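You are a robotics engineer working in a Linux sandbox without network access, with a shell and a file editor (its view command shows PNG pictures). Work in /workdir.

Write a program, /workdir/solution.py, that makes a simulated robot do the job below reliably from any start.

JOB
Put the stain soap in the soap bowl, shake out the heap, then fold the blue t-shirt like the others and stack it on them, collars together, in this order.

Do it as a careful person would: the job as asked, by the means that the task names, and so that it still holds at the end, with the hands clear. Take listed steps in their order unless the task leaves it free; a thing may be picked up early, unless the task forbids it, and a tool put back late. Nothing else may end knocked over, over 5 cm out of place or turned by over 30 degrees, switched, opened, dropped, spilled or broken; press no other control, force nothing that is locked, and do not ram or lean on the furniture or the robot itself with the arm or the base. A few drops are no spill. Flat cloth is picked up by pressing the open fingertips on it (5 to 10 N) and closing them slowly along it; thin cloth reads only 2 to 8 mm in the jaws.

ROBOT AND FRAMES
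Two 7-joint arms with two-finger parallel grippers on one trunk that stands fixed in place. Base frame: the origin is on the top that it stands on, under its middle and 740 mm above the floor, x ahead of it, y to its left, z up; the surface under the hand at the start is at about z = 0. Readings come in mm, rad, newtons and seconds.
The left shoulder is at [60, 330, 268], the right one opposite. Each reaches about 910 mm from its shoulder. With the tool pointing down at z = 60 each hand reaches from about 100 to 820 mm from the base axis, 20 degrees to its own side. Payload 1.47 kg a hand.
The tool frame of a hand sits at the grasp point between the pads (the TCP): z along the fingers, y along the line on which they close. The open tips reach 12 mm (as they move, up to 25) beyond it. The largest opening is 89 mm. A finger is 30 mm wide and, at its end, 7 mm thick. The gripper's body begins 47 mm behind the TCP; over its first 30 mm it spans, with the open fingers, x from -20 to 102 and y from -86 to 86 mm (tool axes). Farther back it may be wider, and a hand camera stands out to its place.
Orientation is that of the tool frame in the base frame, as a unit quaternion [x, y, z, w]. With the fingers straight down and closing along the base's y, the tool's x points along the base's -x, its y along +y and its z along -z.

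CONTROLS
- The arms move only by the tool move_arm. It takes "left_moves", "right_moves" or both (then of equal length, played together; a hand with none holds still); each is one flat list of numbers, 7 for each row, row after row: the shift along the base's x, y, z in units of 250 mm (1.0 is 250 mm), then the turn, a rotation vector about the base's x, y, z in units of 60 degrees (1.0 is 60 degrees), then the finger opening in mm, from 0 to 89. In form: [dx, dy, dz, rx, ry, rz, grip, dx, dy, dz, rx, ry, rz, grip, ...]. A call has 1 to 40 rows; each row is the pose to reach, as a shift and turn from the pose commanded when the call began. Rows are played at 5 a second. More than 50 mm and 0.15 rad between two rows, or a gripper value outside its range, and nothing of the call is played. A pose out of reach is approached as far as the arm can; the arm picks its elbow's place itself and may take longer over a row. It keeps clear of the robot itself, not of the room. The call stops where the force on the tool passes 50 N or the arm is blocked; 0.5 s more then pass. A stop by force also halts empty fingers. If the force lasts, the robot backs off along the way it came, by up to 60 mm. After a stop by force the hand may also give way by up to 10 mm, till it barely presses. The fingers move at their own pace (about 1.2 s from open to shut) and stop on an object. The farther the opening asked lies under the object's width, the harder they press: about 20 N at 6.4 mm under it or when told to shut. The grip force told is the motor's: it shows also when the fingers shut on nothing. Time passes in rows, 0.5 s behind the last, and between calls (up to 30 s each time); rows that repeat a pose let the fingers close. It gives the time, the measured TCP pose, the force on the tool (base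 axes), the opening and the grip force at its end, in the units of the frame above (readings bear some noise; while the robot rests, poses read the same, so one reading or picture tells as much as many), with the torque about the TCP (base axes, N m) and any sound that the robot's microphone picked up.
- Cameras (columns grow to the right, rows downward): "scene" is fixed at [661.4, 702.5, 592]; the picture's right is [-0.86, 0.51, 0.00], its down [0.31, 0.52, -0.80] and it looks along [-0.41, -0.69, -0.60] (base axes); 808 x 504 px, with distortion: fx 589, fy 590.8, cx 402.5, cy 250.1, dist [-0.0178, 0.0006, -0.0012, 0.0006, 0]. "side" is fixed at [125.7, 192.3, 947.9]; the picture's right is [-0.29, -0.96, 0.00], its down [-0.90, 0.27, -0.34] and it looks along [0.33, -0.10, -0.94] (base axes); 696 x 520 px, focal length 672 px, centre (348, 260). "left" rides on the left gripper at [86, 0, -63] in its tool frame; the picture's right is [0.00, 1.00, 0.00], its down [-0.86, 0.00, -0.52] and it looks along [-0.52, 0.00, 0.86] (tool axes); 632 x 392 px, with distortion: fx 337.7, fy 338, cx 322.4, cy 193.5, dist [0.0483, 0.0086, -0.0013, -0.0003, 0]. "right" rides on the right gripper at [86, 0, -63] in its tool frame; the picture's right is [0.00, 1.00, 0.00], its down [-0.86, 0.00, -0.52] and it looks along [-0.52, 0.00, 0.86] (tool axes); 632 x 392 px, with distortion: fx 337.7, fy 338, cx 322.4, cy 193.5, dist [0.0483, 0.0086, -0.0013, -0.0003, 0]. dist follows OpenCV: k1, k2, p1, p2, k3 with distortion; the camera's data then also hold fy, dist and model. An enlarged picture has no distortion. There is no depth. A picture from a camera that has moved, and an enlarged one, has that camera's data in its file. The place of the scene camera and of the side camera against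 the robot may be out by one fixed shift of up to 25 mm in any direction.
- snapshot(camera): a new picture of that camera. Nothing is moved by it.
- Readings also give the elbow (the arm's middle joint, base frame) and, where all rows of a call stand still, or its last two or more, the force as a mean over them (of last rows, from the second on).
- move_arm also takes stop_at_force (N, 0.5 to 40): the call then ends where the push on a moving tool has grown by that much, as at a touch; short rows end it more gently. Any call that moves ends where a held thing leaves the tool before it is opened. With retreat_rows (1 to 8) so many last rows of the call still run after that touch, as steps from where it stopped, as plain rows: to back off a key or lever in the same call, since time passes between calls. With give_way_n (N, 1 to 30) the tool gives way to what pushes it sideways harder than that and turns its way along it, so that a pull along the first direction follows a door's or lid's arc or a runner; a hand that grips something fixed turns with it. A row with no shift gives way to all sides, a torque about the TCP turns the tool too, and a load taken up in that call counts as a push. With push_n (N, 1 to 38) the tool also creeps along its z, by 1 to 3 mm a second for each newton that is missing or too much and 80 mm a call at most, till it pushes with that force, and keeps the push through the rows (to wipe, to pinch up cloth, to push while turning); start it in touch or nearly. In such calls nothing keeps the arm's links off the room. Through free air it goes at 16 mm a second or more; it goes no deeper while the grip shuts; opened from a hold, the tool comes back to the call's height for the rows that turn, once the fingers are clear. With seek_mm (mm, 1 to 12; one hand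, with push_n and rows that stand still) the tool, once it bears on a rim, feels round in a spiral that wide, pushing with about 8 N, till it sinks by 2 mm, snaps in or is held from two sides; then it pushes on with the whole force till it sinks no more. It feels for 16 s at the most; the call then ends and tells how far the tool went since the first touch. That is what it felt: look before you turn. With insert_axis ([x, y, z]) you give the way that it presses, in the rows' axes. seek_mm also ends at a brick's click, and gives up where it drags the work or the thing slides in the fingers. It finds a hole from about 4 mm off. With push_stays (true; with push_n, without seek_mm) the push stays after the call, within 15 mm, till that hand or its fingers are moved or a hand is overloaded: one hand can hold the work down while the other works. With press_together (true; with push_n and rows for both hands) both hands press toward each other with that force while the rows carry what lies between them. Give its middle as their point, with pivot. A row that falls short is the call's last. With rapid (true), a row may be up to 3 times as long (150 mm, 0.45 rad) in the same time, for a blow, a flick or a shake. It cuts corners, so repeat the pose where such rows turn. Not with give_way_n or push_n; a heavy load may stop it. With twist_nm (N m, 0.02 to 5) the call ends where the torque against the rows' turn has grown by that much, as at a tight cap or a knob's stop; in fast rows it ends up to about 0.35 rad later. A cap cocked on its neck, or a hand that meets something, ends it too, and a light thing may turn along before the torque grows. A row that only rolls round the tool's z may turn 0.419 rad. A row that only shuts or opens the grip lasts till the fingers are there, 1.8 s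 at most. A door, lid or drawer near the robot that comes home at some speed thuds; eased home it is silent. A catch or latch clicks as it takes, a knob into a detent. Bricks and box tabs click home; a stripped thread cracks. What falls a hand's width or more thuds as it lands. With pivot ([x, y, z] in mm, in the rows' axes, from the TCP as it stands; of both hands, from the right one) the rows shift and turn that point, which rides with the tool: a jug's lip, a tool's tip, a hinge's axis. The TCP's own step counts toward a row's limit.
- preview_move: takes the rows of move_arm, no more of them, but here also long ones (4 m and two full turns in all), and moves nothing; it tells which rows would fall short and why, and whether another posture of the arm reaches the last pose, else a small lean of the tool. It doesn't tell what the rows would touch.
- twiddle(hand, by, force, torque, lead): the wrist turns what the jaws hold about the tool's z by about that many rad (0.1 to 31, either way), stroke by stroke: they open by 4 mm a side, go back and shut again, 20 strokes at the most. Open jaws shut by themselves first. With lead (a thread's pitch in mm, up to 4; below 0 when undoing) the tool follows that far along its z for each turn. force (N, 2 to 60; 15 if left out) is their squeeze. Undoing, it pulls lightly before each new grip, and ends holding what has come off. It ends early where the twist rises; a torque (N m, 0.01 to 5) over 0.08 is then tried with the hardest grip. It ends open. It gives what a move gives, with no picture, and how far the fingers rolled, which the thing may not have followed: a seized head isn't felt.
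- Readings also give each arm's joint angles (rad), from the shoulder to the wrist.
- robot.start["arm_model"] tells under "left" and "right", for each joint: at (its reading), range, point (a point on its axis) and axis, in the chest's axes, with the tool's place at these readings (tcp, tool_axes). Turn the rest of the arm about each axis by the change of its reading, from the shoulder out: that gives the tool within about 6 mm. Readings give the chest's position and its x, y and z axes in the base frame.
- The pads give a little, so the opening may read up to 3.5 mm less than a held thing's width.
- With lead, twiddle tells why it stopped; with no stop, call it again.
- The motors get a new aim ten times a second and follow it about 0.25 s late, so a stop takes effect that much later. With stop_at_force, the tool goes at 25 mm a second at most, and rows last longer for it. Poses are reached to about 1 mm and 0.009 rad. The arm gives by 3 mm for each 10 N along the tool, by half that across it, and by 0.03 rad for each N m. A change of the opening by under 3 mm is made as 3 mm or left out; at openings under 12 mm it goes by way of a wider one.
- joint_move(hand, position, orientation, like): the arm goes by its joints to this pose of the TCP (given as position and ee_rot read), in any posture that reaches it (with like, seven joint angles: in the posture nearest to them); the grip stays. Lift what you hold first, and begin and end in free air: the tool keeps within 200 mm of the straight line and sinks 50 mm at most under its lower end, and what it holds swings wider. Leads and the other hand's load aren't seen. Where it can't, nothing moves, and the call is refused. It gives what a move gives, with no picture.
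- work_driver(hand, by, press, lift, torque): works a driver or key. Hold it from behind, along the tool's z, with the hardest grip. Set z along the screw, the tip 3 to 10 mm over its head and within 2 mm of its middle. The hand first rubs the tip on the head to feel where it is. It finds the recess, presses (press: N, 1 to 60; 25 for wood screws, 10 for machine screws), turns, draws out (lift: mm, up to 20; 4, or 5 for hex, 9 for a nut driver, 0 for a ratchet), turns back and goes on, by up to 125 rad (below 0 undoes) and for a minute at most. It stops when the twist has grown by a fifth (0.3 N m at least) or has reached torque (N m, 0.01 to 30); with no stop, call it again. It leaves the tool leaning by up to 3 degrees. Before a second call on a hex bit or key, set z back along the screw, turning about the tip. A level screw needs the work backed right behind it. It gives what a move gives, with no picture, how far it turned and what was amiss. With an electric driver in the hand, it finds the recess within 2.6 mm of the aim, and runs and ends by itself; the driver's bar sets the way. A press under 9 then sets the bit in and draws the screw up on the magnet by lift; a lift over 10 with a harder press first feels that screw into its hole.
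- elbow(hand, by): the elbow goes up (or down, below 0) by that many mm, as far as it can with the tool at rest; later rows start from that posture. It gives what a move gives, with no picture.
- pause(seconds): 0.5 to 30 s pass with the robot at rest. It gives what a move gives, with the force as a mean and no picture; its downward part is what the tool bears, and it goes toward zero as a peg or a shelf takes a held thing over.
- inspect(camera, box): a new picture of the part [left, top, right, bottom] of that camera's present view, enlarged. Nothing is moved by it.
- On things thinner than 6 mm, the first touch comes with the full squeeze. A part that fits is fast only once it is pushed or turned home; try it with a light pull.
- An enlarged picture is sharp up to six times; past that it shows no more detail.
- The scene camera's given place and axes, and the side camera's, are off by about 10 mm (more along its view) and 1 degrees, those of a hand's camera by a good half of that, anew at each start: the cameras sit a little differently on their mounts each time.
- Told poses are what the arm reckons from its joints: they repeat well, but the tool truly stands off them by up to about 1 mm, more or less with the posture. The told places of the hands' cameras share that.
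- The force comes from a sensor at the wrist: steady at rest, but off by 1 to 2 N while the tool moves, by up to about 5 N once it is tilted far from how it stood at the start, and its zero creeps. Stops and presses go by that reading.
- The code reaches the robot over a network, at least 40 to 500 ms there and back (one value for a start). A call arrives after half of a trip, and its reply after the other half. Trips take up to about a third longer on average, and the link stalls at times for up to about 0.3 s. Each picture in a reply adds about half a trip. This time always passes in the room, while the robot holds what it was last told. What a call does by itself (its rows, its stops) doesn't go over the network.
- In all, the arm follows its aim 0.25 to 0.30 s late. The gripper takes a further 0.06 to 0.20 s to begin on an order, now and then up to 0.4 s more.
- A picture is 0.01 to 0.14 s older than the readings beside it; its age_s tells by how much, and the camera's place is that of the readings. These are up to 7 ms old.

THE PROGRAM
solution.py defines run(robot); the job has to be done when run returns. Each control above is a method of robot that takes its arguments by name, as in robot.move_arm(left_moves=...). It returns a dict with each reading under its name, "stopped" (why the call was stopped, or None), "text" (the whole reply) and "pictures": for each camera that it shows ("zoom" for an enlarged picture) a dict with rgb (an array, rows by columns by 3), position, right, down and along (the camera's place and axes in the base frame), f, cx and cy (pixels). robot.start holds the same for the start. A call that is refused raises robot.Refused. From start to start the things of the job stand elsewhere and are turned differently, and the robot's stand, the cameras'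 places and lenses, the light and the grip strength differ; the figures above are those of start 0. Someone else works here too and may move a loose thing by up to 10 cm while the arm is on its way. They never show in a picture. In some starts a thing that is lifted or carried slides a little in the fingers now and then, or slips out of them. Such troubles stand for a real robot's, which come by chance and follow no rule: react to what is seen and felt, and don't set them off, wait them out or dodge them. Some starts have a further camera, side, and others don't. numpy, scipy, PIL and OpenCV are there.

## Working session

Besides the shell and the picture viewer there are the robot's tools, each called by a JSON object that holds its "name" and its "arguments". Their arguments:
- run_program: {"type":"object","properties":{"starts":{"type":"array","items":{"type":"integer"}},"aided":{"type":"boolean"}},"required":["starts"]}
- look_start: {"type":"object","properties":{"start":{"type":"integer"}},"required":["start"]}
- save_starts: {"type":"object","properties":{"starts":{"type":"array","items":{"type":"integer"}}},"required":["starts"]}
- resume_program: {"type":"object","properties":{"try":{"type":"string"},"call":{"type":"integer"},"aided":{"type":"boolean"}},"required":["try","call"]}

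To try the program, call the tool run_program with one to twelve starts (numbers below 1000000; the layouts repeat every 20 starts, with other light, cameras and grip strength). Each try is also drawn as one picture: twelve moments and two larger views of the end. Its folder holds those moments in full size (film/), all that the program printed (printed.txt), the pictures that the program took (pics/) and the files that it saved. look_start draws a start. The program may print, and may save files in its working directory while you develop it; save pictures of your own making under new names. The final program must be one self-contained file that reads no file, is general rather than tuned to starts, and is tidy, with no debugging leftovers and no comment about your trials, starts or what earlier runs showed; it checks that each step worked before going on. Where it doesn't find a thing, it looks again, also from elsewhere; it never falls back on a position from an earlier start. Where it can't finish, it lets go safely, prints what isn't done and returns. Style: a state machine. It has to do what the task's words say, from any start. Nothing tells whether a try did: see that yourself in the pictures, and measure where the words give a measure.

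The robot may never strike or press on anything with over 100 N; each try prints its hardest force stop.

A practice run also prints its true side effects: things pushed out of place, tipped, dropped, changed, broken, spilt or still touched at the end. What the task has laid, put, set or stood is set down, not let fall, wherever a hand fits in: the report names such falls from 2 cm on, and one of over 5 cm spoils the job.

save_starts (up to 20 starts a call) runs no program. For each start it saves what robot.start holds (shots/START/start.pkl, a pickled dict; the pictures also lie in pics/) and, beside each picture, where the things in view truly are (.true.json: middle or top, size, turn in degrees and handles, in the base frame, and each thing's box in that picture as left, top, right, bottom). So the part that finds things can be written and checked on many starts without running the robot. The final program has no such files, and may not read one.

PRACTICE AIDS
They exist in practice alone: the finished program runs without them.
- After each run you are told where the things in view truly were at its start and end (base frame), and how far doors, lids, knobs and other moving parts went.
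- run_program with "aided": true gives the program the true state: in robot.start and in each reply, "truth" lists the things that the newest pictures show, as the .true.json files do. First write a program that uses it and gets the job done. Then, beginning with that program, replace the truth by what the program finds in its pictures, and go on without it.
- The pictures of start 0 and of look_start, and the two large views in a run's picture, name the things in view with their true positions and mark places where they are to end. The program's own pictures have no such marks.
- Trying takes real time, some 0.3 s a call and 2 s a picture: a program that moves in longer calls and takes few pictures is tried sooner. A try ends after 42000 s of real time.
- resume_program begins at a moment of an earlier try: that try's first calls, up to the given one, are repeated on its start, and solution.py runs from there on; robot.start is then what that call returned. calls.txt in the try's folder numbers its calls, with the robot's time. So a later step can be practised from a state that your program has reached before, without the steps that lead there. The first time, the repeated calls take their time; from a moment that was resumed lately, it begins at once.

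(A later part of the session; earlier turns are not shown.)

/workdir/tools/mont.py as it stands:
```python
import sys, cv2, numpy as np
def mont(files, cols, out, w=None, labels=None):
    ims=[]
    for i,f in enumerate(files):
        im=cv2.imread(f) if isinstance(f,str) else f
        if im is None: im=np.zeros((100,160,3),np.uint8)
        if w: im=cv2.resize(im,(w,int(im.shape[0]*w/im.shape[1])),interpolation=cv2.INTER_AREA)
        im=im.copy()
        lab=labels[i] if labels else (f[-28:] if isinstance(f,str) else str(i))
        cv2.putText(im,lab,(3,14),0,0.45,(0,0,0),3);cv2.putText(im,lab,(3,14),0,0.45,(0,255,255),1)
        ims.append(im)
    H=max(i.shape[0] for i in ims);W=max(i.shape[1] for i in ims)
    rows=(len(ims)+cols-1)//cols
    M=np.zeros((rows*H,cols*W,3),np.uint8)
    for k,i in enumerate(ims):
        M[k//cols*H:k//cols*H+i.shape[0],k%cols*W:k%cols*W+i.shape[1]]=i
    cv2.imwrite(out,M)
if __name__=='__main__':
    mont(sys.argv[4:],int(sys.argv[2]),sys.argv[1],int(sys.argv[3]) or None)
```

{"name": "run_program", "arguments": {"starts": [19,39,59,79,99,119,139,159,179,199,219,239], "aided": true}}

```text
start 19: the program ran to its end; ended at 43 s after 18 calls; force stops 0; side effects: none; picture: runs/006_start19/film.png
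truly, at the start (base frame, mm): stain soap middle [493.0, -156.0, 13.0], turned 89.0 degrees; bowl top [220.0, 365.0, 5.0], turned -169.0 degrees; blue painting t-shirt middle [496.0, 17.0, 35.0], its own corners (two of the hem, then the upper outer ends) [[576.0, 25.0, 2.0], [504.0, -4.0, 1.0], [465.0, 113.0, 1.0], [566.0, -46.0, 3.0]], the middle of its top edge [397.0, 56.0, 2.0], 17% lying open; soap bowl middle [220.0, 365.0, 18.0], turned -169.0 degrees; folded red t-shirt middle [509.0, -409.0, 31.0], turned 77.0 degrees; folded yellow t-shirt middle [503.0, -397.0, 10.0], turned 76.0 degrees
truly, at the end (base frame, mm): stain soap middle [300.0, -600.0, 13.0], turned 0.0 degrees; bowl top [220.0, 365.0, 5.0], turned -169.0 degrees; blue painting t-shirt middle [510.0, 263.0, 26.0], its own corners (two of the hem, then the upper outer ends) [[558.0, 72.0, 2.0], [532.0, 155.0, 37.0], [460.0, 344.0, 11.0], [493.0, 193.0, 33.0]], the middle of its top edge [466.0, 403.0, 11.0], 21% lying open; folded red t-shirt middle [509.0, -409.0, 31.0], turned 77.0 degrees

start 39: the program ran to its end; ended at 43 s after 18 calls; force stops 0; side effects: stain soap was let fall 4 cm into its place; picture: runs/006_start39/film.png
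truly, at the start (base frame, mm): stain soap middle [493.0, -156.0, 13.0], turned 89.0 degrees; bowl top [220.0, 365.0, 5.0], turned -169.0 degrees; blue painting t-shirt middle [496.0, 18.0, 35.0], its own corners (two of the hem, then the upper outer ends) [[576.0, 25.0, 2.0], [504.0, -4.0, 1.0], [465.0, 113.0, 1.0], [566.0, -46.0, 3.0]], the middle of its top edge [397.0, 56.0, 2.0], 17% lying open; folded red t-shirt middle [509.0, -408.0, 31.0], turned 77.0 degrees; soap bowl middle [220.0, 365.0, 18.0], turned -169.0 degrees; folded yellow t-shirt middle [503.0, -397.0, 10.0], turned 76.0 degrees
truly, at the end (base frame, mm): stain soap middle [513.0, -163.0, 13.0], turned 90.0 degrees; bowl top [220.0, 365.0, 5.0], turned -169.0 degrees; blue painting t-shirt middle [515.0, 265.0, 23.0], its own corners (two of the hem, then the upper outer ends) [[485.0, 311.0, 1.0], [523.0, 302.0, 8.0], [479.0, 411.0, 14.0], [601.0, 73.0, 1.0]], the middle of its top edge [534.0, 200.0, 2.0], 30% lying open; folded red t-shirt middle [509.0, -408.0, 31.0], turned 77.0 degrees

start 59: the program ran to its end; ended at 39 s after 18 calls; force stops 0; side effects: none; picture: runs/006_start59/film.png
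truly, at the start (base frame, mm): stain soap middle [493.0, -156.0, 13.0], turned 89.0 degrees; bowl top [220.0, 365.0, 5.0], turned -169.0 degrees; blue painting t-shirt middle [496.0, 17.0, 35.0], its own corners (two of the hem, then the upper outer ends) [[576.0, 25.0, 2.0], [504.0, -4.0, 1.0], [465.0, 113.0, 1.0], [566.0, -46.0, 3.0]], the middle of its top edge [397.0, 56.0, 2.0], 17% lying open; soap bowl middle [220.0, 365.0, 18.0], turned -169.0 degrees
truly, at the end (base frame, mm): stain soap middle [305.0, -600.0, 13.0], turned 0.0 degrees; bowl top [220.0, 365.0, 5.0], turned -169.0 degrees; blue painting t-shirt middle [439.0, 292.0, 23.0], its own corners (two of the hem, then the upper outer ends) [[473.0, 403.0, 26.0], [486.0, 224.0, 8.0], [426.0, 129.0, 1.0], [551.0, 249.0, 1.0]], the middle of its top edge [477.0, 183.0, 35.0], 27% lying open; folded red t-shirt middle [509.0, -409.0, 31.0], turned 77.0 degrees

start 79: the program ran to its end; ended at 43 s after 18 calls; force stops 0; side effects: none; picture: runs/006_start79/film.png
truly, at the start (base frame, mm): stain soap middle [493.0, -156.0, 13.0], turned 89.0 degrees; bowl top [220.0, 365.0, 5.0], turned -169.0 degrees; blue painting t-shirt middle [496.0, 17.0, 35.0], its own corners (two of the hem, then the upper outer ends) [[576.0, 25.0, 2.0], [504.0, -4.0, 1.0], [465.0, 113.0, 1.0], [566.0, -46.0, 3.0]], the middle of its top edge [397.0, 56.0, 2.0], 17% lying open; soap bowl middle [220.0, 365.0, 18.0], turned -169.0 degrees; small canvas middle [380.0, 670.0, 129.0], turned -3.0 degrees
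truly, at the end (base frame, mm): stain soap middle [300.0, -598.0, 13.0], turned 1.0 degrees; bowl top [220.0, 365.0, 5.0], turned -169.0 degrees; blue painting t-shirt middle [474.0, 271.0, 20.0], its own corners (two of the hem, then the upper outer ends) [[484.0, 228.0, 2.0], [485.0, 217.0, 31.0], [390.0, 179.0, 3.0], [556.0, 225.0, 1.0]], the middle of its top edge [383.0, 176.0, 20.0], 25% lying open; folded red t-shirt middle [509.0, -409.0, 31.0], turned 77.0 degrees

start 99: the program ran to its end; ended at 48 s after 22 calls; force stops 0; side effects: none; picture: runs/006_start99/film.png
truly, at the start (base frame, mm): stain soap middle [493.0, -156.0, 13.0], turned 89.0 degrees; bowl top [220.0, 365.0, 5.0], turned -169.0 degrees; blue painting t-shirt middle [496.0, 17.0, 35.0], its own corners (two of the hem, then the upper outer ends) [[576.0, 25.0, 2.0], [504.0, -4.0, 1.0], [465.0, 113.0, 1.0], [566.0, -46.0, 3.0]], the middle of its top edge [397.0, 56.0, 2.0], 17% lying open; soap bowl middle [220.0, 365.0, 18.0], turned -169.0 degrees
truly, at the end (base frame, mm): stain soap middle [301.0, -598.0, 13.0], turned 0.0 degrees; bowl top [220.0, 365.0, 5.0], turned -169.0 degrees; blue painting t-shirt middle [348.0, -114.0, 14.0], its own corners (two of the hem, then the upper outer ends) [[592.0, -177.0, 2.0], [404.0, 128.0, 9.0], [266.0, -46.0, 8.0], [316.0, -241.0, 34.0]], the middle of its top edge [386.0, -107.0, 2.0], 48% lying open; folded red t-shirt middle [509.0, -409.0, 31.0], turned 77.0 degrees

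start 119: the program ran to its end; ended at 43 s after 22 calls; force stops 0; side effects: none; picture: runs/006_start119/film.png
truly, at the start (base frame, mm): stain soap middle [493.0, -156.0, 13.0], turned 89.0 degrees; bowl top [220.0, 365.0, 5.0], turned -169.0 degrees; blue painting t-shirt middle [496.0, 17.0, 35.0], its own corners (two of the hem, then the upper outer ends) [[576.0, 25.0, 2.0], [504.0, -4.0, 1.0], [465.0, 113.0, 1.0], [566.0, -46.0, 3.0]], the middle of its top edge [397.0, 56.0, 2.0], 17% lying open; soap bowl middle [220.0, 365.0, 18.0], turned -169.0 degrees; folded red t-shirt middle [509.0, -409.0, 31.0], turned 77.0 degrees
truly, at the end (base frame, mm): stain soap middle [488.0, -156.0, 23.0], turned 89.0 degrees; bowl top [220.0, 365.0, 5.0], turned -169.0 degrees; blue painting t-shirt middle [346.0, -118.0, 15.0], its own corners (two of the hem, then the upper outer ends) [[552.0, -150.0, 9.0], [371.0, 133.0, 5.0], [213.0, -56.0, 22.0], [332.0, -246.0, 31.0]], the middle of its top edge [390.0, -102.0, 2.0], 46% lying open; folded red t-shirt middle [509.0, -409.0, 31.0], turned 77.0 degrees

start 139: the program ran to its end; ended at 42 s after 19 calls; force stops 0; side effects: wj tee is still touched; picture: runs/006_start139/film.png
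truly, at the start (base frame, mm): stain soap middle [493.0, -156.0, 13.0], turned 89.0 degrees; bowl top [220.0, 365.0, 5.0], turned -169.0 degrees; blue painting t-shirt middle [496.0, 17.0, 35.0], its own corners (two of the hem, then the upper outer ends) [[576.0, 25.0, 2.0], [504.0, -4.0, 1.0], [465.0, 113.0, 1.0], [566.0, -46.0, 3.0]], the middle of its top edge [397.0, 56.0, 2.0], 17% lying open; soap bowl middle [220.0, 365.0, 18.0], turned -169.0 degrees; folded red t-shirt middle [509.0, -409.0, 31.0], turned 77.0 degrees; folded yellow t-shirt middle [503.0, -397.0, 10.0], turned 76.0 degrees; small canvas middle [380.0, 670.0, 129.0], turned -3.0 degrees
truly, at the end (base frame, mm): stain soap middle [298.0, -599.0, 13.0], turned 0.0 degrees; bowl top [220.0, 365.0, 5.0], turned -169.0 degrees; blue painting t-shirt middle [486.0, 16.0, 608.0], its own corners (two of the hem, then the upper outer ends) [[506.0, 167.0, 626.0], [507.0, -111.0, 625.0], [517.0, -101.0, 498.0], [516.0, 55.0, 556.0]], the middle of its top edge [448.0, -119.0, 662.0], 17% lying open
abort

start 159: the program ran to its end; ended at 54 s after 28 calls; force stops 0; side effects: none; picture: runs/006_start159/film.png
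truly, at the start (base frame, mm): stain soap middle [493.0, -156.0, 13.0], turned 89.0 degrees; bowl top [220.0, 365.0, 5.0], turned -169.0 degrees; blue painting t-shirt middle [496.0, 17.0, 35.0], its own corners (two of the hem, then the upper outer ends) [[576.0, 25.0, 2.0], [504.0, -4.0, 1.0], [465.0, 113.0, 1.0], [566.0, -46.0, 3.0]], the middle of its top edge [397.0, 56.0, 2.0], 17% lying open; soap bowl middle [220.0, 365.0, 18.0], turned -169.0 degrees; folded red t-shirt middle [509.0, -409.0, 31.0], turned 77.0 degrees; folded yellow t-shirt middle [503.0, -397.0, 10.0], turned 76.0 degrees
truly, at the end (base frame, mm): stain soap middle [299.0, -600.0, 13.0], turned 0.0 degrees; bowl top [220.0, 365.0, 5.0], turned -169.0 degrees; blue painting t-shirt middle [482.0, 287.0, 21.0], its own corners (two of the hem, then the upper outer ends) [[498.0, 358.0, 2.0], [446.0, 339.0, 1.0], [307.0, 298.0, 14.0], [715.0, 308.0, -23.0]], the middle of its top edge [531.0, 321.0, 2.0], 30% lying open; folded red t-shirt middle [509.0, -409.0, 31.0], turned 77.0 degrees

start 179: the program ran to its end; ended at 84 s after 40 calls; force stops 0; side effects: none; picture: runs/006_start179/film.png
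truly, at the start (base frame, mm): stain soap middle [493.0, -156.0, 13.0], turned 89.0 degrees; bowl top [220.0, 365.0, 5.0], turned -169.0 degrees; blue painting t-shirt middle [496.0, 18.0, 35.0], its own corners (two of the hem, then the upper outer ends) [[576.0, 25.0, 2.0], [504.0, -4.0, 1.0], [465.0, 113.0, 1.0], [566.0, -46.0, 3.0]], the middle of its top edge [397.0, 56.0, 2.0], 17% lying open; soap bowl middle [220.0, 365.0, 18.0], turned -169.0 degrees
truly, at the end (base frame, mm): stain soap middle [299.0, -599.0, 13.0], turned 0.0 degrees; bowl top [220.0, 365.0, 5.0], turned -169.0 degrees; blue painting t-shirt middle [278.0, 170.0, 31.0], its own corners (two of the hem, then the upper outer ends) [[365.0, -39.0, 15.0], [255.0, 171.0, 25.0], [331.0, 238.0, 1.0], [187.0, 203.0, 44.0]], the middle of its top edge [275.0, 246.0, 5.0], 21% lying open; folded red t-shirt middle [509.0, -408.0, 31.0], turned 77.0 degrees

start 199: the program ran to its end; ended at 48 s after 22 calls; force stops 0; side effects: none; picture: runs/006_start199/film.png
truly, at the start (base frame, mm): stain soap middle [493.0, -156.0, 13.0], turned 89.0 degrees; bowl top [220.0, 365.0, 5.0], turned -169.0 degrees; blue painting t-shirt middle [496.0, 17.0, 35.0], its own corners (two of the hem, then the upper outer ends) [[576.0, 25.0, 2.0], [504.0, -4.0, 1.0], [465.0, 113.0, 1.0], [566.0, -46.0, 3.0]], the middle of its top edge [397.0, 56.0, 2.0], 17% lying open; soap bowl middle [220.0, 365.0, 18.0], turned -169.0 degrees
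truly, at the end (base frame, mm): stain soap middle [301.0, -599.0, 13.0], turned 0.0 degrees; bowl top [220.0, 365.0, 5.0], turned -169.0 degrees; blue painting t-shirt middle [279.0, -73.0, 11.0], its own corners (two of the hem, then the upper outer ends) [[332.0, -116.0, 15.0], [458.0, 32.0, 5.0], [155.0, 151.0, 1.0], [381.0, -261.0, 3.0]], the middle of its top edge [369.0, -19.0, 2.0], 46% lying open; folded red t-shirt middle [509.0, -409.0, 31.0], turned 77.0 degrees

start 219: the program ran to its end; ended at 44 s after 22 calls; force stops 0; side effects: none; picture: runs/006_start219/film.png
truly, at the start (base frame, mm): stain soap middle [493.0, -156.0, 13.0], turned 89.0 degrees; bowl top [220.0, 365.0, 5.0], turned -169.0 degrees; blue painting t-shirt middle [496.0, 17.0, 35.0], its own corners (two of the hem, then the upper outer ends) [[576.0, 25.0, 2.0], [504.0, -4.0, 1.0], [465.0, 113.0, 1.0], [566.0, -46.0, 3.0]], the middle of its top edge [397.0, 56.0, 2.0], 17% lying open; soap bowl middle [220.0, 365.0, 18.0], turned -169.0 degrees; folded red t-shirt middle [509.0, -409.0, 31.0], turned 77.0 degrees; folded yellow t-shirt middle [503.0, -397.0, 10.0], turned 76.0 degrees
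truly, at the end (base frame, mm): stain soap middle [300.0, -600.0, 13.0], turned 0.0 degrees; bowl top [220.0, 365.0, 5.0], turned -169.0 degrees; blue painting t-shirt middle [379.0, -190.0, 22.0], its own corners (two of the hem, then the upper outer ends) [[327.0, -202.0, 24.0], [516.0, -232.0, 7.0], [494.0, -149.0, 1.0], [415.0, -223.0, 50.0]], the middle of its top edge [444.0, -254.0, 2.0], 22% lying open; folded red t-shirt middle [509.0, -409.0, 31.0], turned 77.0 degrees

start 239: the program ran to its end; ended at 45 s after 22 calls; force stops 0; side effects: none; picture: runs/006_start239/film.png
truly, at the start (base frame, mm): stain soap middle [493.0, -156.0, 13.0], turned 89.0 degrees; bowl top [220.0, 365.0, 5.0], turned -169.0 degrees; blue painting t-shirt middle [496.0, 18.0, 35.0], its own corners (two of the hem, then the upper outer ends) [[576.0, 25.0, 2.0], [504.0, -4.0, 1.0], [465.0, 113.0, 1.0], [566.0, -46.0, 3.0]], the middle of its top edge [397.0, 56.0, 2.0], 17% lying open; soap bowl middle [220.0, 365.0, 18.0], turned -169.0 degrees
truly, at the end (base frame, mm): stain soap middle [298.0, -599.0, 13.0], turned 0.0 degrees; bowl top [220.0, 365.0, 5.0], turned -169.0 degrees; blue painting t-shirt middle [329.0, 27.0, 13.0], its own corners (two of the hem, then the upper outer ends) [[499.0, -182.0, 12.0], [529.0, 83.0, 1.0], [333.0, 174.0, 1.0], [233.0, -121.0, 10.0]], the middle of its top edge [203.0, 128.0, 2.0], 59% lying open; folded red t-shirt middle [509.0, -408.0, 31.0], turned 77.0 degrees
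```

```bash
cd /workdir; for s in 19 39 59 79 99 119 139 159 179 199 219 239; do echo $s; grep -A1 -B1 -E "SHORT|stopped" runs/006_start$s/log.txt | grep -E "SHORT|stopped|reach"| cut -c1-330; done; cut -d'|' -f1 runs/006_start179/log.txt | cut -c1-220
```

```text
19
39
5 move7 SHORT right 366 1.17 t 13.3 real 6 L [480.0, 330.0, 330.0] 88.8 [-0.1, -0.2, -0.1] R [446.0, -266.0, 188.0] 36.0 [0.2, 0.0, -0.2] stopped in row 4 (right hand): the held thing left the tool; the commanded pose is now the measured one | q [0.019, -0.202, -0.019, 1.963, -0.002, 1.379, 0.003] [-0.295, -0.241, 0.44, 2.395, 0
59
79
99
119
139
19 move4 SHORT left 15 0.02 SHORT right 17 0.03 t 42.4 real 172 L [477.0, 170.0, 641.0] 9.8 [0.3, -21.5, 2.8] R [476.0, -129.0, 636.0] 8.2 [-0.8, 22.1, -3.1]  | q [-0.065, -0.71, 0.309, 2.093, 0.187, 0.506, 0.023] [-0.421, -0.794, 0.579, 2.026, 0.536, 0.592, -0.161]
159
179
199
219
13 move9 SHORT left 46 0.11 SHORT right 52 0.12 t 31.9 real 287 L [472.0, 233.0, 596.0] 0.0 [-0.6, -0.1, 0.0] R [487.0, -184.0, 591.0] 7.9 [1.5, 0.5, -0.7] stopped in row 9 (left hand): the held thing left the tool; the commanded pose is now the measured one | q [-0.443, -0.852, 0.379, 2.169, 0.757, 0.726, -0.456] [0.129, -0.675
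239
1 joint t 3.6 real 10 L [399.0, 235.0, 333.0] 88.8 [-0.1, -0.1, 0.0] R [380.0, -300.0, 300.0] 88.8 [-0.2, 0.1, 0.0]  
2 joint t 7.3 real 12 L [480.0, 330.0, 330.0] 88.8 [0.3, -0.4, 0.4] R [380.0, -300.0, 300.0] 88.8 [-0.1, 0.0, -0.1]  
3 move4 t 9.1 real 5 L [479.0, 330.0, 330.0] 88.8 [0.3, -0.3, 0.3] R [493.0, -156.0, 220.0] 66.1 [-0.1, -0.2, -0.4]  
4 move5 t 11.9 real 8 L [480.0, 330.0, 330.0] 88.8 [0.2, -0.3, 0.2] R [493.0, -156.0, 29.0] 44.8 [0.0, 0.1, 0.0]  
5 move7 t 14.4 real 9 L [480.0, 329.0, 330.0] 88.8 [-0.1, -0.1, 0.3] R [299.0, -600.0, 150.0] 44.8 [0.0, 0.0, -0.8]  
6 move13 t 19.1 real 13 L [480.0, 330.0, 330.0] 88.8 [0.2, -0.4, 0.2] R [420.0, -381.0, 250.0] 58.5 [-0.2, -0.1, -0.1]  
7 move3 t 21.1 real 5 L [408.0, 51.0, 170.0] 44.8 [0.2, -0.2, -0.1] R [420.0, -381.0, 250.0] 58.5 [-0.1, -0.1, -0.1]  
8 move6 t 24.7 real 146 L [411.0, 49.0, 30.0] 7.3 [-1.1, -0.5, 12.7] R [420.0, -381.0, 250.0] 58.5 [-0.1, -0.1, 0.0]  
9 move10 t 28.9 real 301 L [450.0, 70.0, 800.0] 5.3 [-0.2, -0.7, -0.7] R [393.0, -350.0, 462.0] 88.8 [-0.1, -0.1, -0.1]  
10 snap right real 31 {'own_corners': [[523.0, -1.0, 404.0], [504.0, 25.0, 546.0], [465.0, 58.0, 749.0], [484.0, 65.0, 590.0]], 'neck': [476.0, 55.0, 783.0], 'lies_open': 0.07, 'top_z': 833.0}
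11 move7 t 31.7 real 185 L [450.0, 71.0, 800.0] 5.3 [-0.4, -0.3, -1.2] R [393.0, -350.0, 462.0] 88.8 [-0.3, 0.1, 0.0]  
12 move5 t 33.7 real 163 L [450.0, 70.0, 799.0] 5.3 [-0.3, -0.4, -0.8] R [393.0, -350.0, 462.0] 88.8 [-0.3, 0.0, 0.0]  
13 snap right real 32 {'own_corners': [[514.0, 6.0, 391.0], [502.0, 31.0, 538.0], [466.0, 55.0, 747.0], [472.0, 71.0, 590.0]], 'neck': [476.0, 55.0, 783.0], 'lies_open': 0.07, 'top_z': 834.0}
14 snap right real 44 {'own_corners': [[514.0, 6.0, 391.0], [502.0, 31.0, 538.0], [466.0, 55.0, 747.0], [472.0, 71.0, 590.0]], 'neck': [476.0, 55.0, 783.0], 'lies_open': 0.07, 'top_z': 834.0}
15 move5 t 37.4 real 188 L [450.0, 70.0, 799.0] 5.3 [-0.2, -0.6, -1.0] R [470.0, -116.0, 429.0] 88.8 [-0.3, 0.2, -0.1]  
16 snap right real 19 {'own_corners': [[514.0, 6.0, 391.0], [502.0, 31.0, 538.0], [466.0, 55.0, 747.0], [472.0, 71.0, 590.0]], 'neck': [476.0, 55.0, 783.0], 'lies_open': 0.07, 'top_z': 834.0}
17 move5 t 45.8 real 431 L [450.0, 70.0, 799.0] 5.3 [-0.4, -0.5, -0.5] R [515.0, 10.0, 405.0] 3.1 [-0.5, -0.1, 0.0]  
18 snap right real 23 {'own_corners': [[511.0, 0.0, 391.0], [503.0, 33.0, 538.0], [466.0, 56.0, 747.0], [473.0, 73.0, 590.0]], 'neck': [476.0, 55.0, 783.0], 'lies_open': 0.07, 'top_z': 834.0}
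19 move3 t 48.1 real 94 L [449.0, 150.0, 560.0] 5.3 [0.3, -0.6, -0.2] R [516.0, -90.0, 505.0] 3.1 [-0.3, 0.3, -0.2]  
20 move1 t 50.4 real 53 L [450.0, 150.0, 560.0] 88.8 [0.3, -0.3, 0.3] R [516.0, -90.0, 505.0] 3.1 [-0.5, 0.1, -0.7]  
21 move9 t 53.1 real 44 L [393.0, 350.0, 462.0] 88.8 [0.7, -0.6, 0.4] R [451.0, -71.0, 800.0] 3.1 [0.2, -0.7, -1.1]  
22 snap left real 7 {'own_corners': [[443.0, -74.0, 784.0], [458.0, -111.0, 542.0], [474.0, -85.0, 305.0], [442.0, -5.0, 472.0]], 'neck': [437.0, -67.0, 364.0], 'lies_open': 0.09, 'top_z': 832.0}
23 move7 t 56.7 real 44 L [393.0, 350.0, 462.0] 88.8 [0.2, -0.4, 0.2] R [450.0, -70.0, 800.0] 3.1 [-0.4, 0.0, -0.8]  
24 move5 t 59.5 real 36 L [393.0, 350.0, 462.0] 88.8 [0.4, -0.5, 0.3] R [450.0, -70.0, 800.0] 3.1 [-0.4, -0.1, -0.7]  
25 snap left real 8 {'own_corners': [[443.0, -75.0, 784.0], [461.0, -108.0, 539.0], [479.0, -77.0, 302.0], [431.0, -6.0, 470.0]], 'neck': [442.0, -68.0, 363.0], 'lies_open': 0.1, 'top_z': 831.0}
26 snap left real 8 {'own_corners': [[443.0, -75.0, 784.0], [461.0, -108.0, 539.0], [479.0, -77.0, 302.0], [431.0, -6.0, 470.0]], 'neck': [442.0, -68.0, 363.0], 'lies_open': 0.1, 'top_z': 831.0}
27 move5 t 63.1 real 41 L [418.0, 14.0, 577.0] 88.8 [0.3, -0.8, 0.3] R [450.0, -70.0, 800.0] 3.1 [-0.3, 0.0, -0.7]  
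28 snap left real 7 {'own_corners': [[443.0, -75.0, 784.0], [461.0, -108.0, 539.0], [479.0, -77.0, 302.0], [431.0, -6.0, 470.0]], 'neck': [442.0, -67.0, 363.0], 'lies_open': 0.1, 'top_z': 831.0}
29 move5 t 68.7 real 115 L [463.0, -113.0, 553.0] 8.4 [0.2, -0.4, 1.0] R [450.0, -70.0, 800.0] 3.1 [-0.5, -0.2, -1.5]  
30 snap left real 17 {'own_corners': [[443.0, -75.0, 784.0], [470.0, -142.0, 548.0], [456.0, -143.0, 312.0], [447.0, -62.0, 472.0]], 'neck': [451.0, -96.0, 367.0], 'lies_open': 0.08, 'top_z': 831.0}
31 move4 t 71.2 real 73 L [478.0, 175.0, 638.0] 10.1 [0.3, -15.1, -1.1] R [478.0, -135.0, 638.0] 6.4 [-0.9, 14.2, 0.1]  
32 snap scene real 12 {'own_corners': [[465.0, -136.0, 626.0], [506.0, 166.0, 626.0], [454.0, 154.0, 397.0], [417.0, 192.0, 571.0]], 'neck': [414.0, 187.0, 465.0], 'lies_open': 0.16, 'top_z': 680.0}
33 move7 t 74.0 real 85 L [478.0, 175.0, 638.0] 10.1 [0.8, -14.8, -1.0] R [478.0, -135.0, 638.0] 6.4 [-0.9, 14.2, 0.4]  
34 snap scene real 13 {'own_corners': [[466.0, -136.0, 626.0], [506.0, 166.0, 626.0], [457.0, 172.0, 395.0], [416.0, 193.0, 571.0]], 'neck': [417.0, 192.0, 464.0], 'lies_open': 0.17, 'top_z': 681.0}
35 snap left real 19 {'own_corners': [[466.0, -136.0, 626.0], [506.0, 166.0, 626.0], [464.0, 184.0, 394.0], [417.0, 193.0, 571.0]], 'neck': [418.0, 198.0, 464.0], 'lies_open': 0.17, 'top_z': 681.0}
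36 move10 t 78.1 real 133 L [263.0, 180.0, 63.0] 10.4 [-0.2, -17.1, -0.5] R [262.0, -140.0, 63.0] 3.9 [0.4, 16.8, 0.7]  
37 move4 t 81.2 real 87 L [259.0, 185.0, 189.0] 59.9 [0.6, -0.5, 0.0] R [260.0, -145.0, 190.0] 59.6 [-0.4, 0.3, -0.2]  
38 move4 t 83.1 real 16 L [420.0, 170.0, 620.0] 88.8 [0.3, -0.5, -0.4] R [400.0, -351.0, 450.0] 88.5 [-0.4, 0.1, -0.3]  
39 snap left real 2 {'own_corners': [[365.0, -39.0, 15.0], [255.0, 171.0, 25.0], [331.0, 238.0, 1.0], [187.0, 203.0, 44.0]], 'neck': [275.0, 246.0, 5.0], 'lies_open': 0.21, 'top_z': 101.0}
40 snap scene real 3 {'own_corners': [[365.0, -39.0, 15.0], [255.0, 171.0, 25.0], [331.0, 238.0, 1.0], [187.0, 203.0, 44.0]], 'neck': [275.0, 246.0, 5.0], 'lies_open': 0.21, 'top_z': 101.0}
```

```bash
cd /workdir; f=""; for s in 19 39 59 79 99 119 139 159 179 199 219 239; do f="$f $(ls runs/006_start$s/pics/*_left.png | tail -1)"; done; python3 tools/mont.py view/a.jpg 3 0 $f;  f=""; for s in 19 39 59 79; do f="$f $(ls runs/006_start$s/pics/*_right.png | sed -n '2p;4p')"; done; python3 tools/mont.py view/b.jpg 3 0 $f $(ls runs/006_start179/pics/*_right.png | tail -n +4) $(ls runs/006_start179/pics/*_left.png | sed -n '4,7p')
```

```text
(no output)
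```

View /workdir/view/a.jpg

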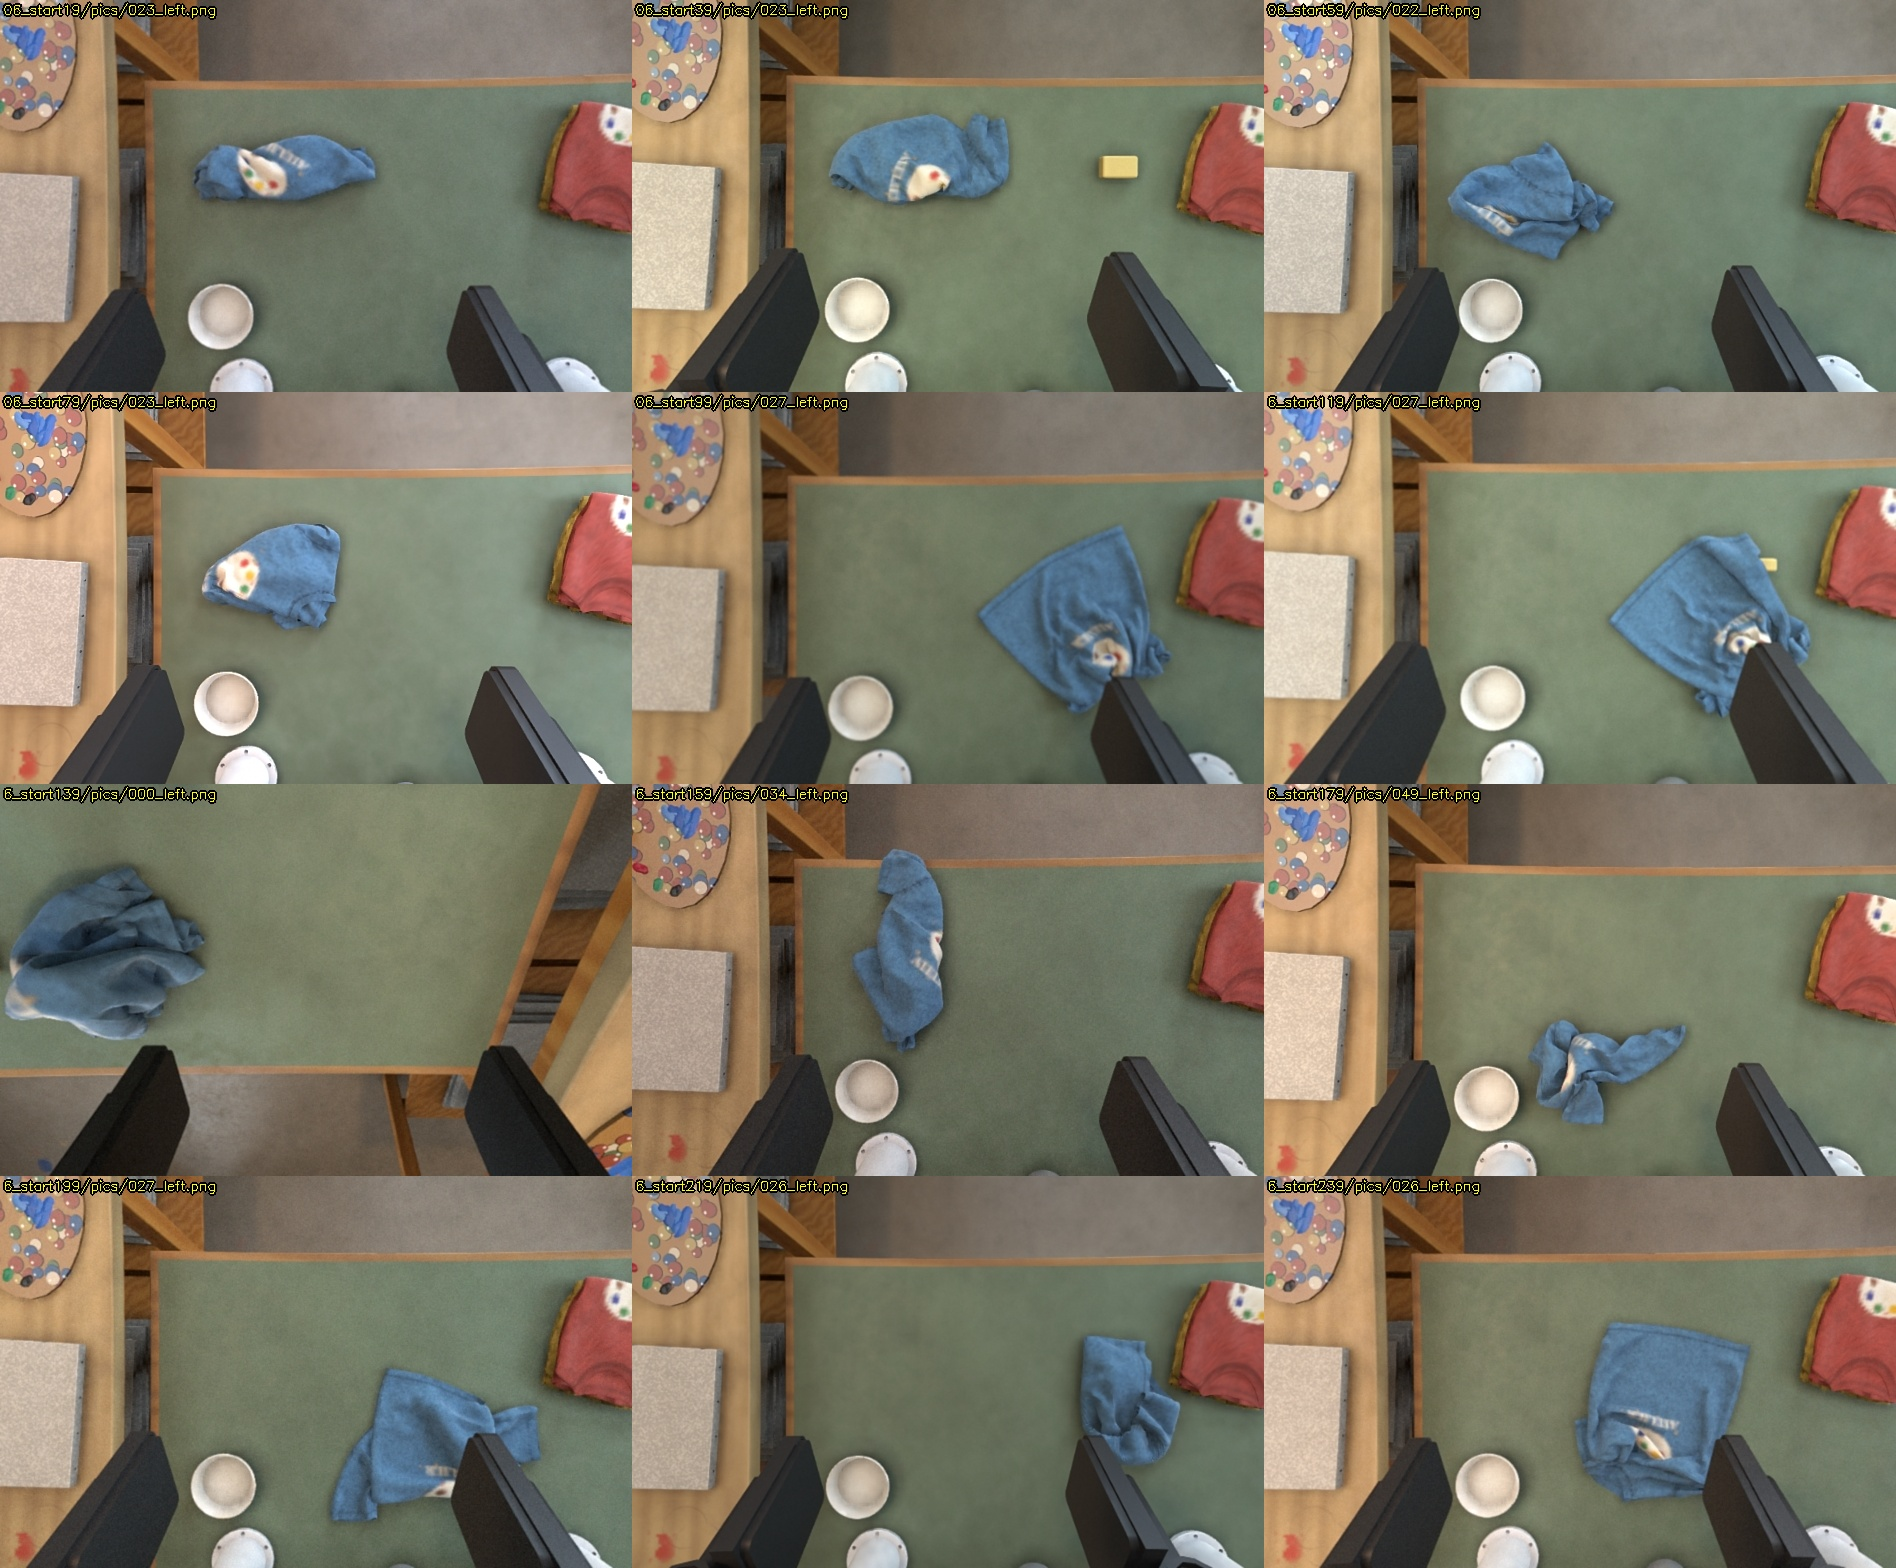

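View /workdir/view/b.jpg

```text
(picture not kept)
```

```bash
cd /workdir; for s in 99 239 199 159; do echo == $s; cut -d'|' -f1 runs/006_start$s/log.txt | tail -n +8 | sed 's/\.0\([],]\)/\1/g; s/own_corners/oc/' | cut -c1-190 | head -14; done; for s in 19 39 59 79; do grep snap runs/006_start$s/log.txt | sed -n 2p | sed 's/\.0\([],]\)/\1/g';  grep move runs/006_start$s/log.txt | sed -n 6,7p | cut -c1-90; done
```

```text
== 99
8 move6 t 24.9 real 135 L [471, 100, 29] 7.6 [0.4, 0.2, 9.1] R [420, -380, 250] 58.3 [-0.3, -0.1, 0.2]  
9 move10 t 27.6 real 190 L [448, 192, 70] 6.8 [-0.1, 0.2, -0.9] R [420, -380, 250] 58.3 [-0.2, 0.1, 0.2]  
10 snap scene real 13 {'oc': [[569, 84, 2], [494, 109, 2], [434, 178, 50], [577, -26, 4]], 'neck': [389, 66, 2], 'lies_open': 0.25, 'top_z': 103.0}
11 move4 t 29.7 real 108 L [449, 192, 70] 6.8 [0, 0.2, -0.6] R [574, -21, 169] 45.1 [-0.6, 0.2, 0.3]  
12 move6 t 32.9 real 285 L [449, 192, 70] 6.8 [-0.1, 0.1, -0.6] R [577, -19, 30] 7.6 [0.6, 0.6, 10.1]  
13 move9 t 35.4 real 298 L [478, 250, 641] 5.2 [-1.4, -10.6, -1.5] R [477, -213, 640] 7.6 [-0.4, 10.6, 0.6]  
14 snap scene real 17 {'oc': [[620, -120, 365], [530, 171, 406], [496, 247, 620], [501, -211, 640]], 'neck': [522, -3, 528], 'lies_open': 0.28, 'top_z': 658.0}
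15 move7 t 37.8 real 135 L [478, 251, 641] 5.2 [-1.5, -11, -1.7] R [477, -214, 640] 7.6 [-0.1, 11.2, 0.8]  
16 snap scene real 11 {'oc': [[537, -140, 351], [561, 182, 393], [496, 247, 621], [501, -211, 639]], 'neck': [518, -4, 529], 'lies_open': 0.18, 'top_z': 658.0}
17 snap left real 16 {'oc': [[539, -140, 351], [525, 183, 390], [496, 247, 621], [501, -211, 639]], 'neck': [519, -4, 529], 'lies_open': 0.16, 'top_z': 657.0}
18 move14 t 41.9 real 220 L [323, 255, 53] 5.5 [-1.4, -16.7, -0.4] R [323, -215, 54] 7.6 [1.2, 17.1, -0.1]  
19 move4 t 44.7 real 154 L [320, 260, 180] 60.0 [-0.1, -0.3, 0.1] R [320, -220, 180] 60.0 [-0.1, -0.1, -0.1]  
20 move4 t 47.0 real 30 L [420, 171, 620] 88.8 [-0.7, -0.3, -0.4] R [400, -349, 449] 88.8 [-0.2, 0, 0.1]  
21 snap left real 2 {'oc': [[592, -177, 2], [404, 128, 9], [266, -46, 8], [316, -241, 34]], 'neck': [386, -107, 2], 'lies_open': 0.48, 'top_z': 54.0}
== 239
8 move6 t 22.6 real 174 L [411, 49, 30] 7.3 [-0.2, -0.2, 10.9] R [420, -382, 250] 58.4 [-0.2, 0, -0.1]  
9 move5 t 24.2 real 131 L [388, 141, 70] 5.9 [0, 0.1, -0.4] R [420, -381, 250] 58.4 [-0.3, 0.1, -0.3]  
10 snap scene real 7 {'oc': [[568, 21, 2], [464, 39, 6], [466, 163, 1], [511, -28, 3]], 'neck': [372, 125, 41], 'lies_open': 0.2, 'top_z': 100.0}
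11 move4 t 26.9 real 213 L [388, 142, 70] 5.9 [0.1, -0.2, -0.3] R [510, -24, 170] 45.2 [-0.2, 0.2, -0.2]  
12 move6 t 30.1 real 404 L [388, 142, 70] 5.9 [0.1, -0.3, -0.5] R [512, -21, 30] 7.3 [0, 0.9, 9.6]  
13 move8 t 32.4 real 199 L [478, 146, 642] 5.0 [-0.5, -5.2, -1.1] R [478, -108, 642] 6.9 [1.5, 3.7, -2.7]  
14 snap scene real 8 {'oc': [[517, -119, 348], [513, 85, 368], [484, 156, 570], [512, -108, 639]], 'neck': [497, 121, 588], 'lies_open': 0.13, 'top_z': 669.0}
15 move7 t 34.5 real 142 L [478, 146, 642] 5.0 [-0.5, -5, -0.9] R [478, -109, 643] 6.9 [1.2, 3.6, -2.1]  
16 snap scene real 7 {'oc': [[515, -122, 346], [502, 96, 362], [480, 145, 570], [512, -108, 639]], 'neck': [497, 121, 588], 'lies_open': 0.12, 'top_z': 670.0}
17 snap left real 10 {'oc': [[515, -122, 346], [499, 95, 362], [480, 146, 570], [512, -108, 639]], 'neck': [497, 121, 588], 'lies_open': 0.12, 'top_z': 670.0}
18 move15 t 38.8 real 323 L [243, 145, 53] 5.0 [-0.7, -6.6, -0.2] R [244, -107, 54] 7.3 [0.8, 6.5, -0.1]  
19 move4 t 43.0 real 88 L [240, 151, 180] 59.7 [0.2, 0, -0.1] R [241, -110, 181] 59.7 [-0.2, 0.1, -0.2]  
20 move4 t 45.1 real 5 L [419, 170, 620] 88.8 [0.3, 0, 0] R [400, -350, 450] 88.8 [-0.3, -1.2, -0.8]  
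21 snap left real 1 {'oc': [[499, -182, 12], [529, 83, 1], [333, 174, 1], [233, -121, 10]], 'neck': [203, 128, 2], 'lies_open': 0.59, 'top_z': 60.0}
== 199
8 move6 t 23.8 real 162 L [472, 100, 29] 7.0 [-0.7, 0.6, 11.4] R [420, -381, 250] 58.2 [0, 0, 0.1]  
9 move10 t 26.6 real 194 L [448, 191, 70] 6.7 [0.1, -0.2, -0.2] R [420, -381, 250] 58.2 [0, 0.2, 0.1]  
10 snap scene real 14 {'oc': [[570, 84, 2], [492, 112, 1], [440, 170, 41], [576, -27, 4]], 'neck': [390, 65, 2], 'lies_open': 0.24, 'top_z': 101.0}
11 move5 t 28.6 real 120 L [448, 192, 70] 6.7 [-0.1, -0.2, -0.7] R [566, 84, 171] 45.1 [1.3, 0.3, -0.6]  
12 move6 t 32.1 real 335 L [448, 192, 70] 6.7 [0.4, -0.3, -1] R [567, 87, 31] 7.0 [0.1, 1.8, 10.5]  
13 move9 t 34.7 real 229 L [478, 204, 641] 5.1 [-0.3, -7.4, -0.1] R [478, -166, 639] 7.0 [-0.1, 7.6, 0.4]  
14 snap scene real 11 {'oc': [[543, -129, 508], [584, 46, 403], [500, 206, 612], [551, -221, 498]], 'neck': [533, 3, 465], 'lies_open': 0.19, 'top_z': 667.0}
15 move7 t 37.1 real 113 L [478, 204, 642] 5.1 [-0.1, -6.9, -0.3] R [478, -167, 640] 7.0 [0, 7.6, 0.2]  
16 snap scene real 9 {'oc': [[538, -121, 505], [543, 47, 394], [500, 206, 613], [548, -235, 499]], 'neck': [516, 4, 463], 'lies_open': 0.16, 'top_z': 667.0}
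17 snap left real 14 {'oc': [[538, -121, 505], [544, 46, 395], [500, 206, 613], [553, -228, 499]], 'neck': [516, 4, 463], 'lies_open': 0.16, 'top_z': 667.0}
18 move15 t 41.9 real 242 L [243, 206, 53] 5.1 [-0.8, -10.5, -0.1] R [243, -167, 53] 7.7 [2.1, 11.5, 0.3]  
19 move4 t 44.9 real 138 L [239, 210, 180] 60.2 [-0.3, 0, 0] R [240, -172, 179] 60.2 [-0.2, 0.3, -0.3]  
20 move4 t 47.3 real 19 L [420, 170, 620] 89.0 [-0.2, 0.4, 0.7] R [400, -349, 449] 89.0 [-0.1, 0.1, -0.3]  
21 snap left real 2 {'oc': [[332, -116, 15], [458, 32, 5], [155, 151, 1], [381, -261, 3]], 'neck': [369, -19, 2], 'lies_open': 0.46, 'top_z': 51.0}
== 159
8 move6 t 24.6 real 143 L [472, 100, 29] 8.4 [-0.2, 0.8, 11] R [419, -381, 250] 58.4 [0.2, 0.1, 0]  
9 move10 t 28.0 real 221 L [450, 70, 799] 8.0 [-0.5, -0.4, -0.9] R [393, -350, 461] 88.8 [-0.7, -0.6, -1.5]  
10 snap right real 14 {'oc': [[521, 123, 714], [491, 74, 751], [466, 60, 787], [594, 19, 482]], 'neck': [479, 99, 622], 'lies_open': 0.11, 'top_z': 842.0}
11 move7 t 30.4 real 150 L [450, 70, 800] 8.0 [-0.1, 0.1, -1] R [393, -350, 461] 88.8 [-0.4, -0.4, -1.5]  
12 move5 t 32.8 real 170 L [450, 70, 800] 8.0 [-0.2, 0.1, -0.8] R [393, -350, 461] 88.8 [-0.3, -0.5, -1.6]  
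13 snap right real 14 {'oc': [[533, 115, 703], [490, 86, 755], [465, 60, 789], [583, 33, 472]], 'neck': [482, 99, 619], 'lies_open': 0.11, 'top_z': 844.0}
14 snap right real 20 {'oc': [[533, 114, 703], [490, 86, 755], [465, 60, 789], [584, 34, 473]], 'neck': [482, 99, 619], 'lies_open': 0.11, 'top_z': 844.0}
15 move5 t 35.0 real 132 L [450, 70, 800] 8.0 [-0.5, 0.1, -1.3] R [541, -86, 510] 88.8 [-0.4, -0.8, -0.5]  
16 snap right real 14 {'oc': [[533, 115, 703], [490, 87, 754], [466, 61, 788], [584, 34, 472]], 'neck': [482, 99, 619], 'lies_open': 0.11, 'top_z': 844.0}
17 move5 t 39.3 real 231 L [450, 70, 800] 8.0 [-0.5, -0.3, -1] R [586, 39, 487] 0.0 [-0.6, -0.4, -0.9]  
18 snap right real 11 {'oc': [[533, 114, 703], [490, 87, 755], [465, 60, 789], [572, 59, 469]], 'neck': [483, 100, 619], 'lies_open': 0.1, 'top_z': 844.0}
19 move5 t 41.3 real 85 L [480, 301, 639] 7.6 [-0.3, -0.1, -1.4] R [480, -260, 639] 0.0 [0.4, -0.2, -1.8]  
20 snap scene real 9 {'oc': [[550, 376, 525], [515, 337, 579], [494, 300, 623], [618, 340, 294]], 'neck': [509, 358, 445], 'lies_open': 0.1, 'top_z': 671.0}
21 move7 t 44.4 real 139 L [480, 300, 640] 7.6 [-0.5, -0.3, -0.9] R [480, -260, 640] 0.0 [0, -0.2, -1.9]  
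13 snap right real 10 {'own_corners': [[509, 6, 388], [498, 30, 538], [460, 56, 749], [468, 75, 591]], 'neck': [475, 55, 784], 'lies_open': 0.07, 'top_z': 833.0}
8 move6 t 27.1 real 403 L [411.0, 49.0, 29.0] 7.4 [-1.0, -0.4, 12.6] R [420.0, -380.0, 250
9 move10 t 30.1 real 243 L [450.0, 70.0, 801.0] 4.7 [1.0, -0.2, -0.5] R [393.0, -350.0, 46
13 snap right real 26 {'own_corners': [[492, 110, 686], [506, 69, 739], [469, 58, 796], [602, 28, 487]], 'neck': [500, 96, 609], 'lies_open': 0.1, 'top_z': 844.0}
8 move6 t 24.1 real 147 L [472.0, 100.0, 29.0] 7.6 [0.4, -0.4, 10.6] R [419.0, -381.0, 250
9 move10 t 27.7 real 229 L [451.0, 70.0, 798.0] 7.1 [0.0, -0.4, -1.2] R [393.0, -349.0, 46
13 snap right real 7 {'own_corners': [[474, 55, 792], [509, 45, 526], [429, 64, 406], [491, 114, 645]], 'neck': [484, 28, 534], 'lies_open': 0.1, 'top_z': 822.0}
8 move6 t 23.8 real 209 L [579.0, 23.0, 31.0] 8.4 [-0.1, -0.5, 11.7] R [420.0, -380.0, 250
9 move10 t 27.2 real 277 L [451.0, 70.0, 799.0] 7.6 [-0.4, 0.1, -0.7] R [393.0, -350.0, 46
13 snap right real 5 {'own_corners': [[497, 85, 532], [524, 32, 593], [424, 39, 526], [533, 105, 500]], 'neck': [445, -20, 557], 'lies_open': 0.1, 'top_z': 809.0}
8 move4 t 27.9 real 280 L [496.0, 7.0, 100.0] 4.6 [0.3, -0.1, -0.2] R [420.0, -381.0, 250.
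9 move9 t 31.2 real 157 L [450.0, 70.0, 800.0] 4.6 [0.4, -0.4, -0.7] R [393.0, -350.0, 462
```

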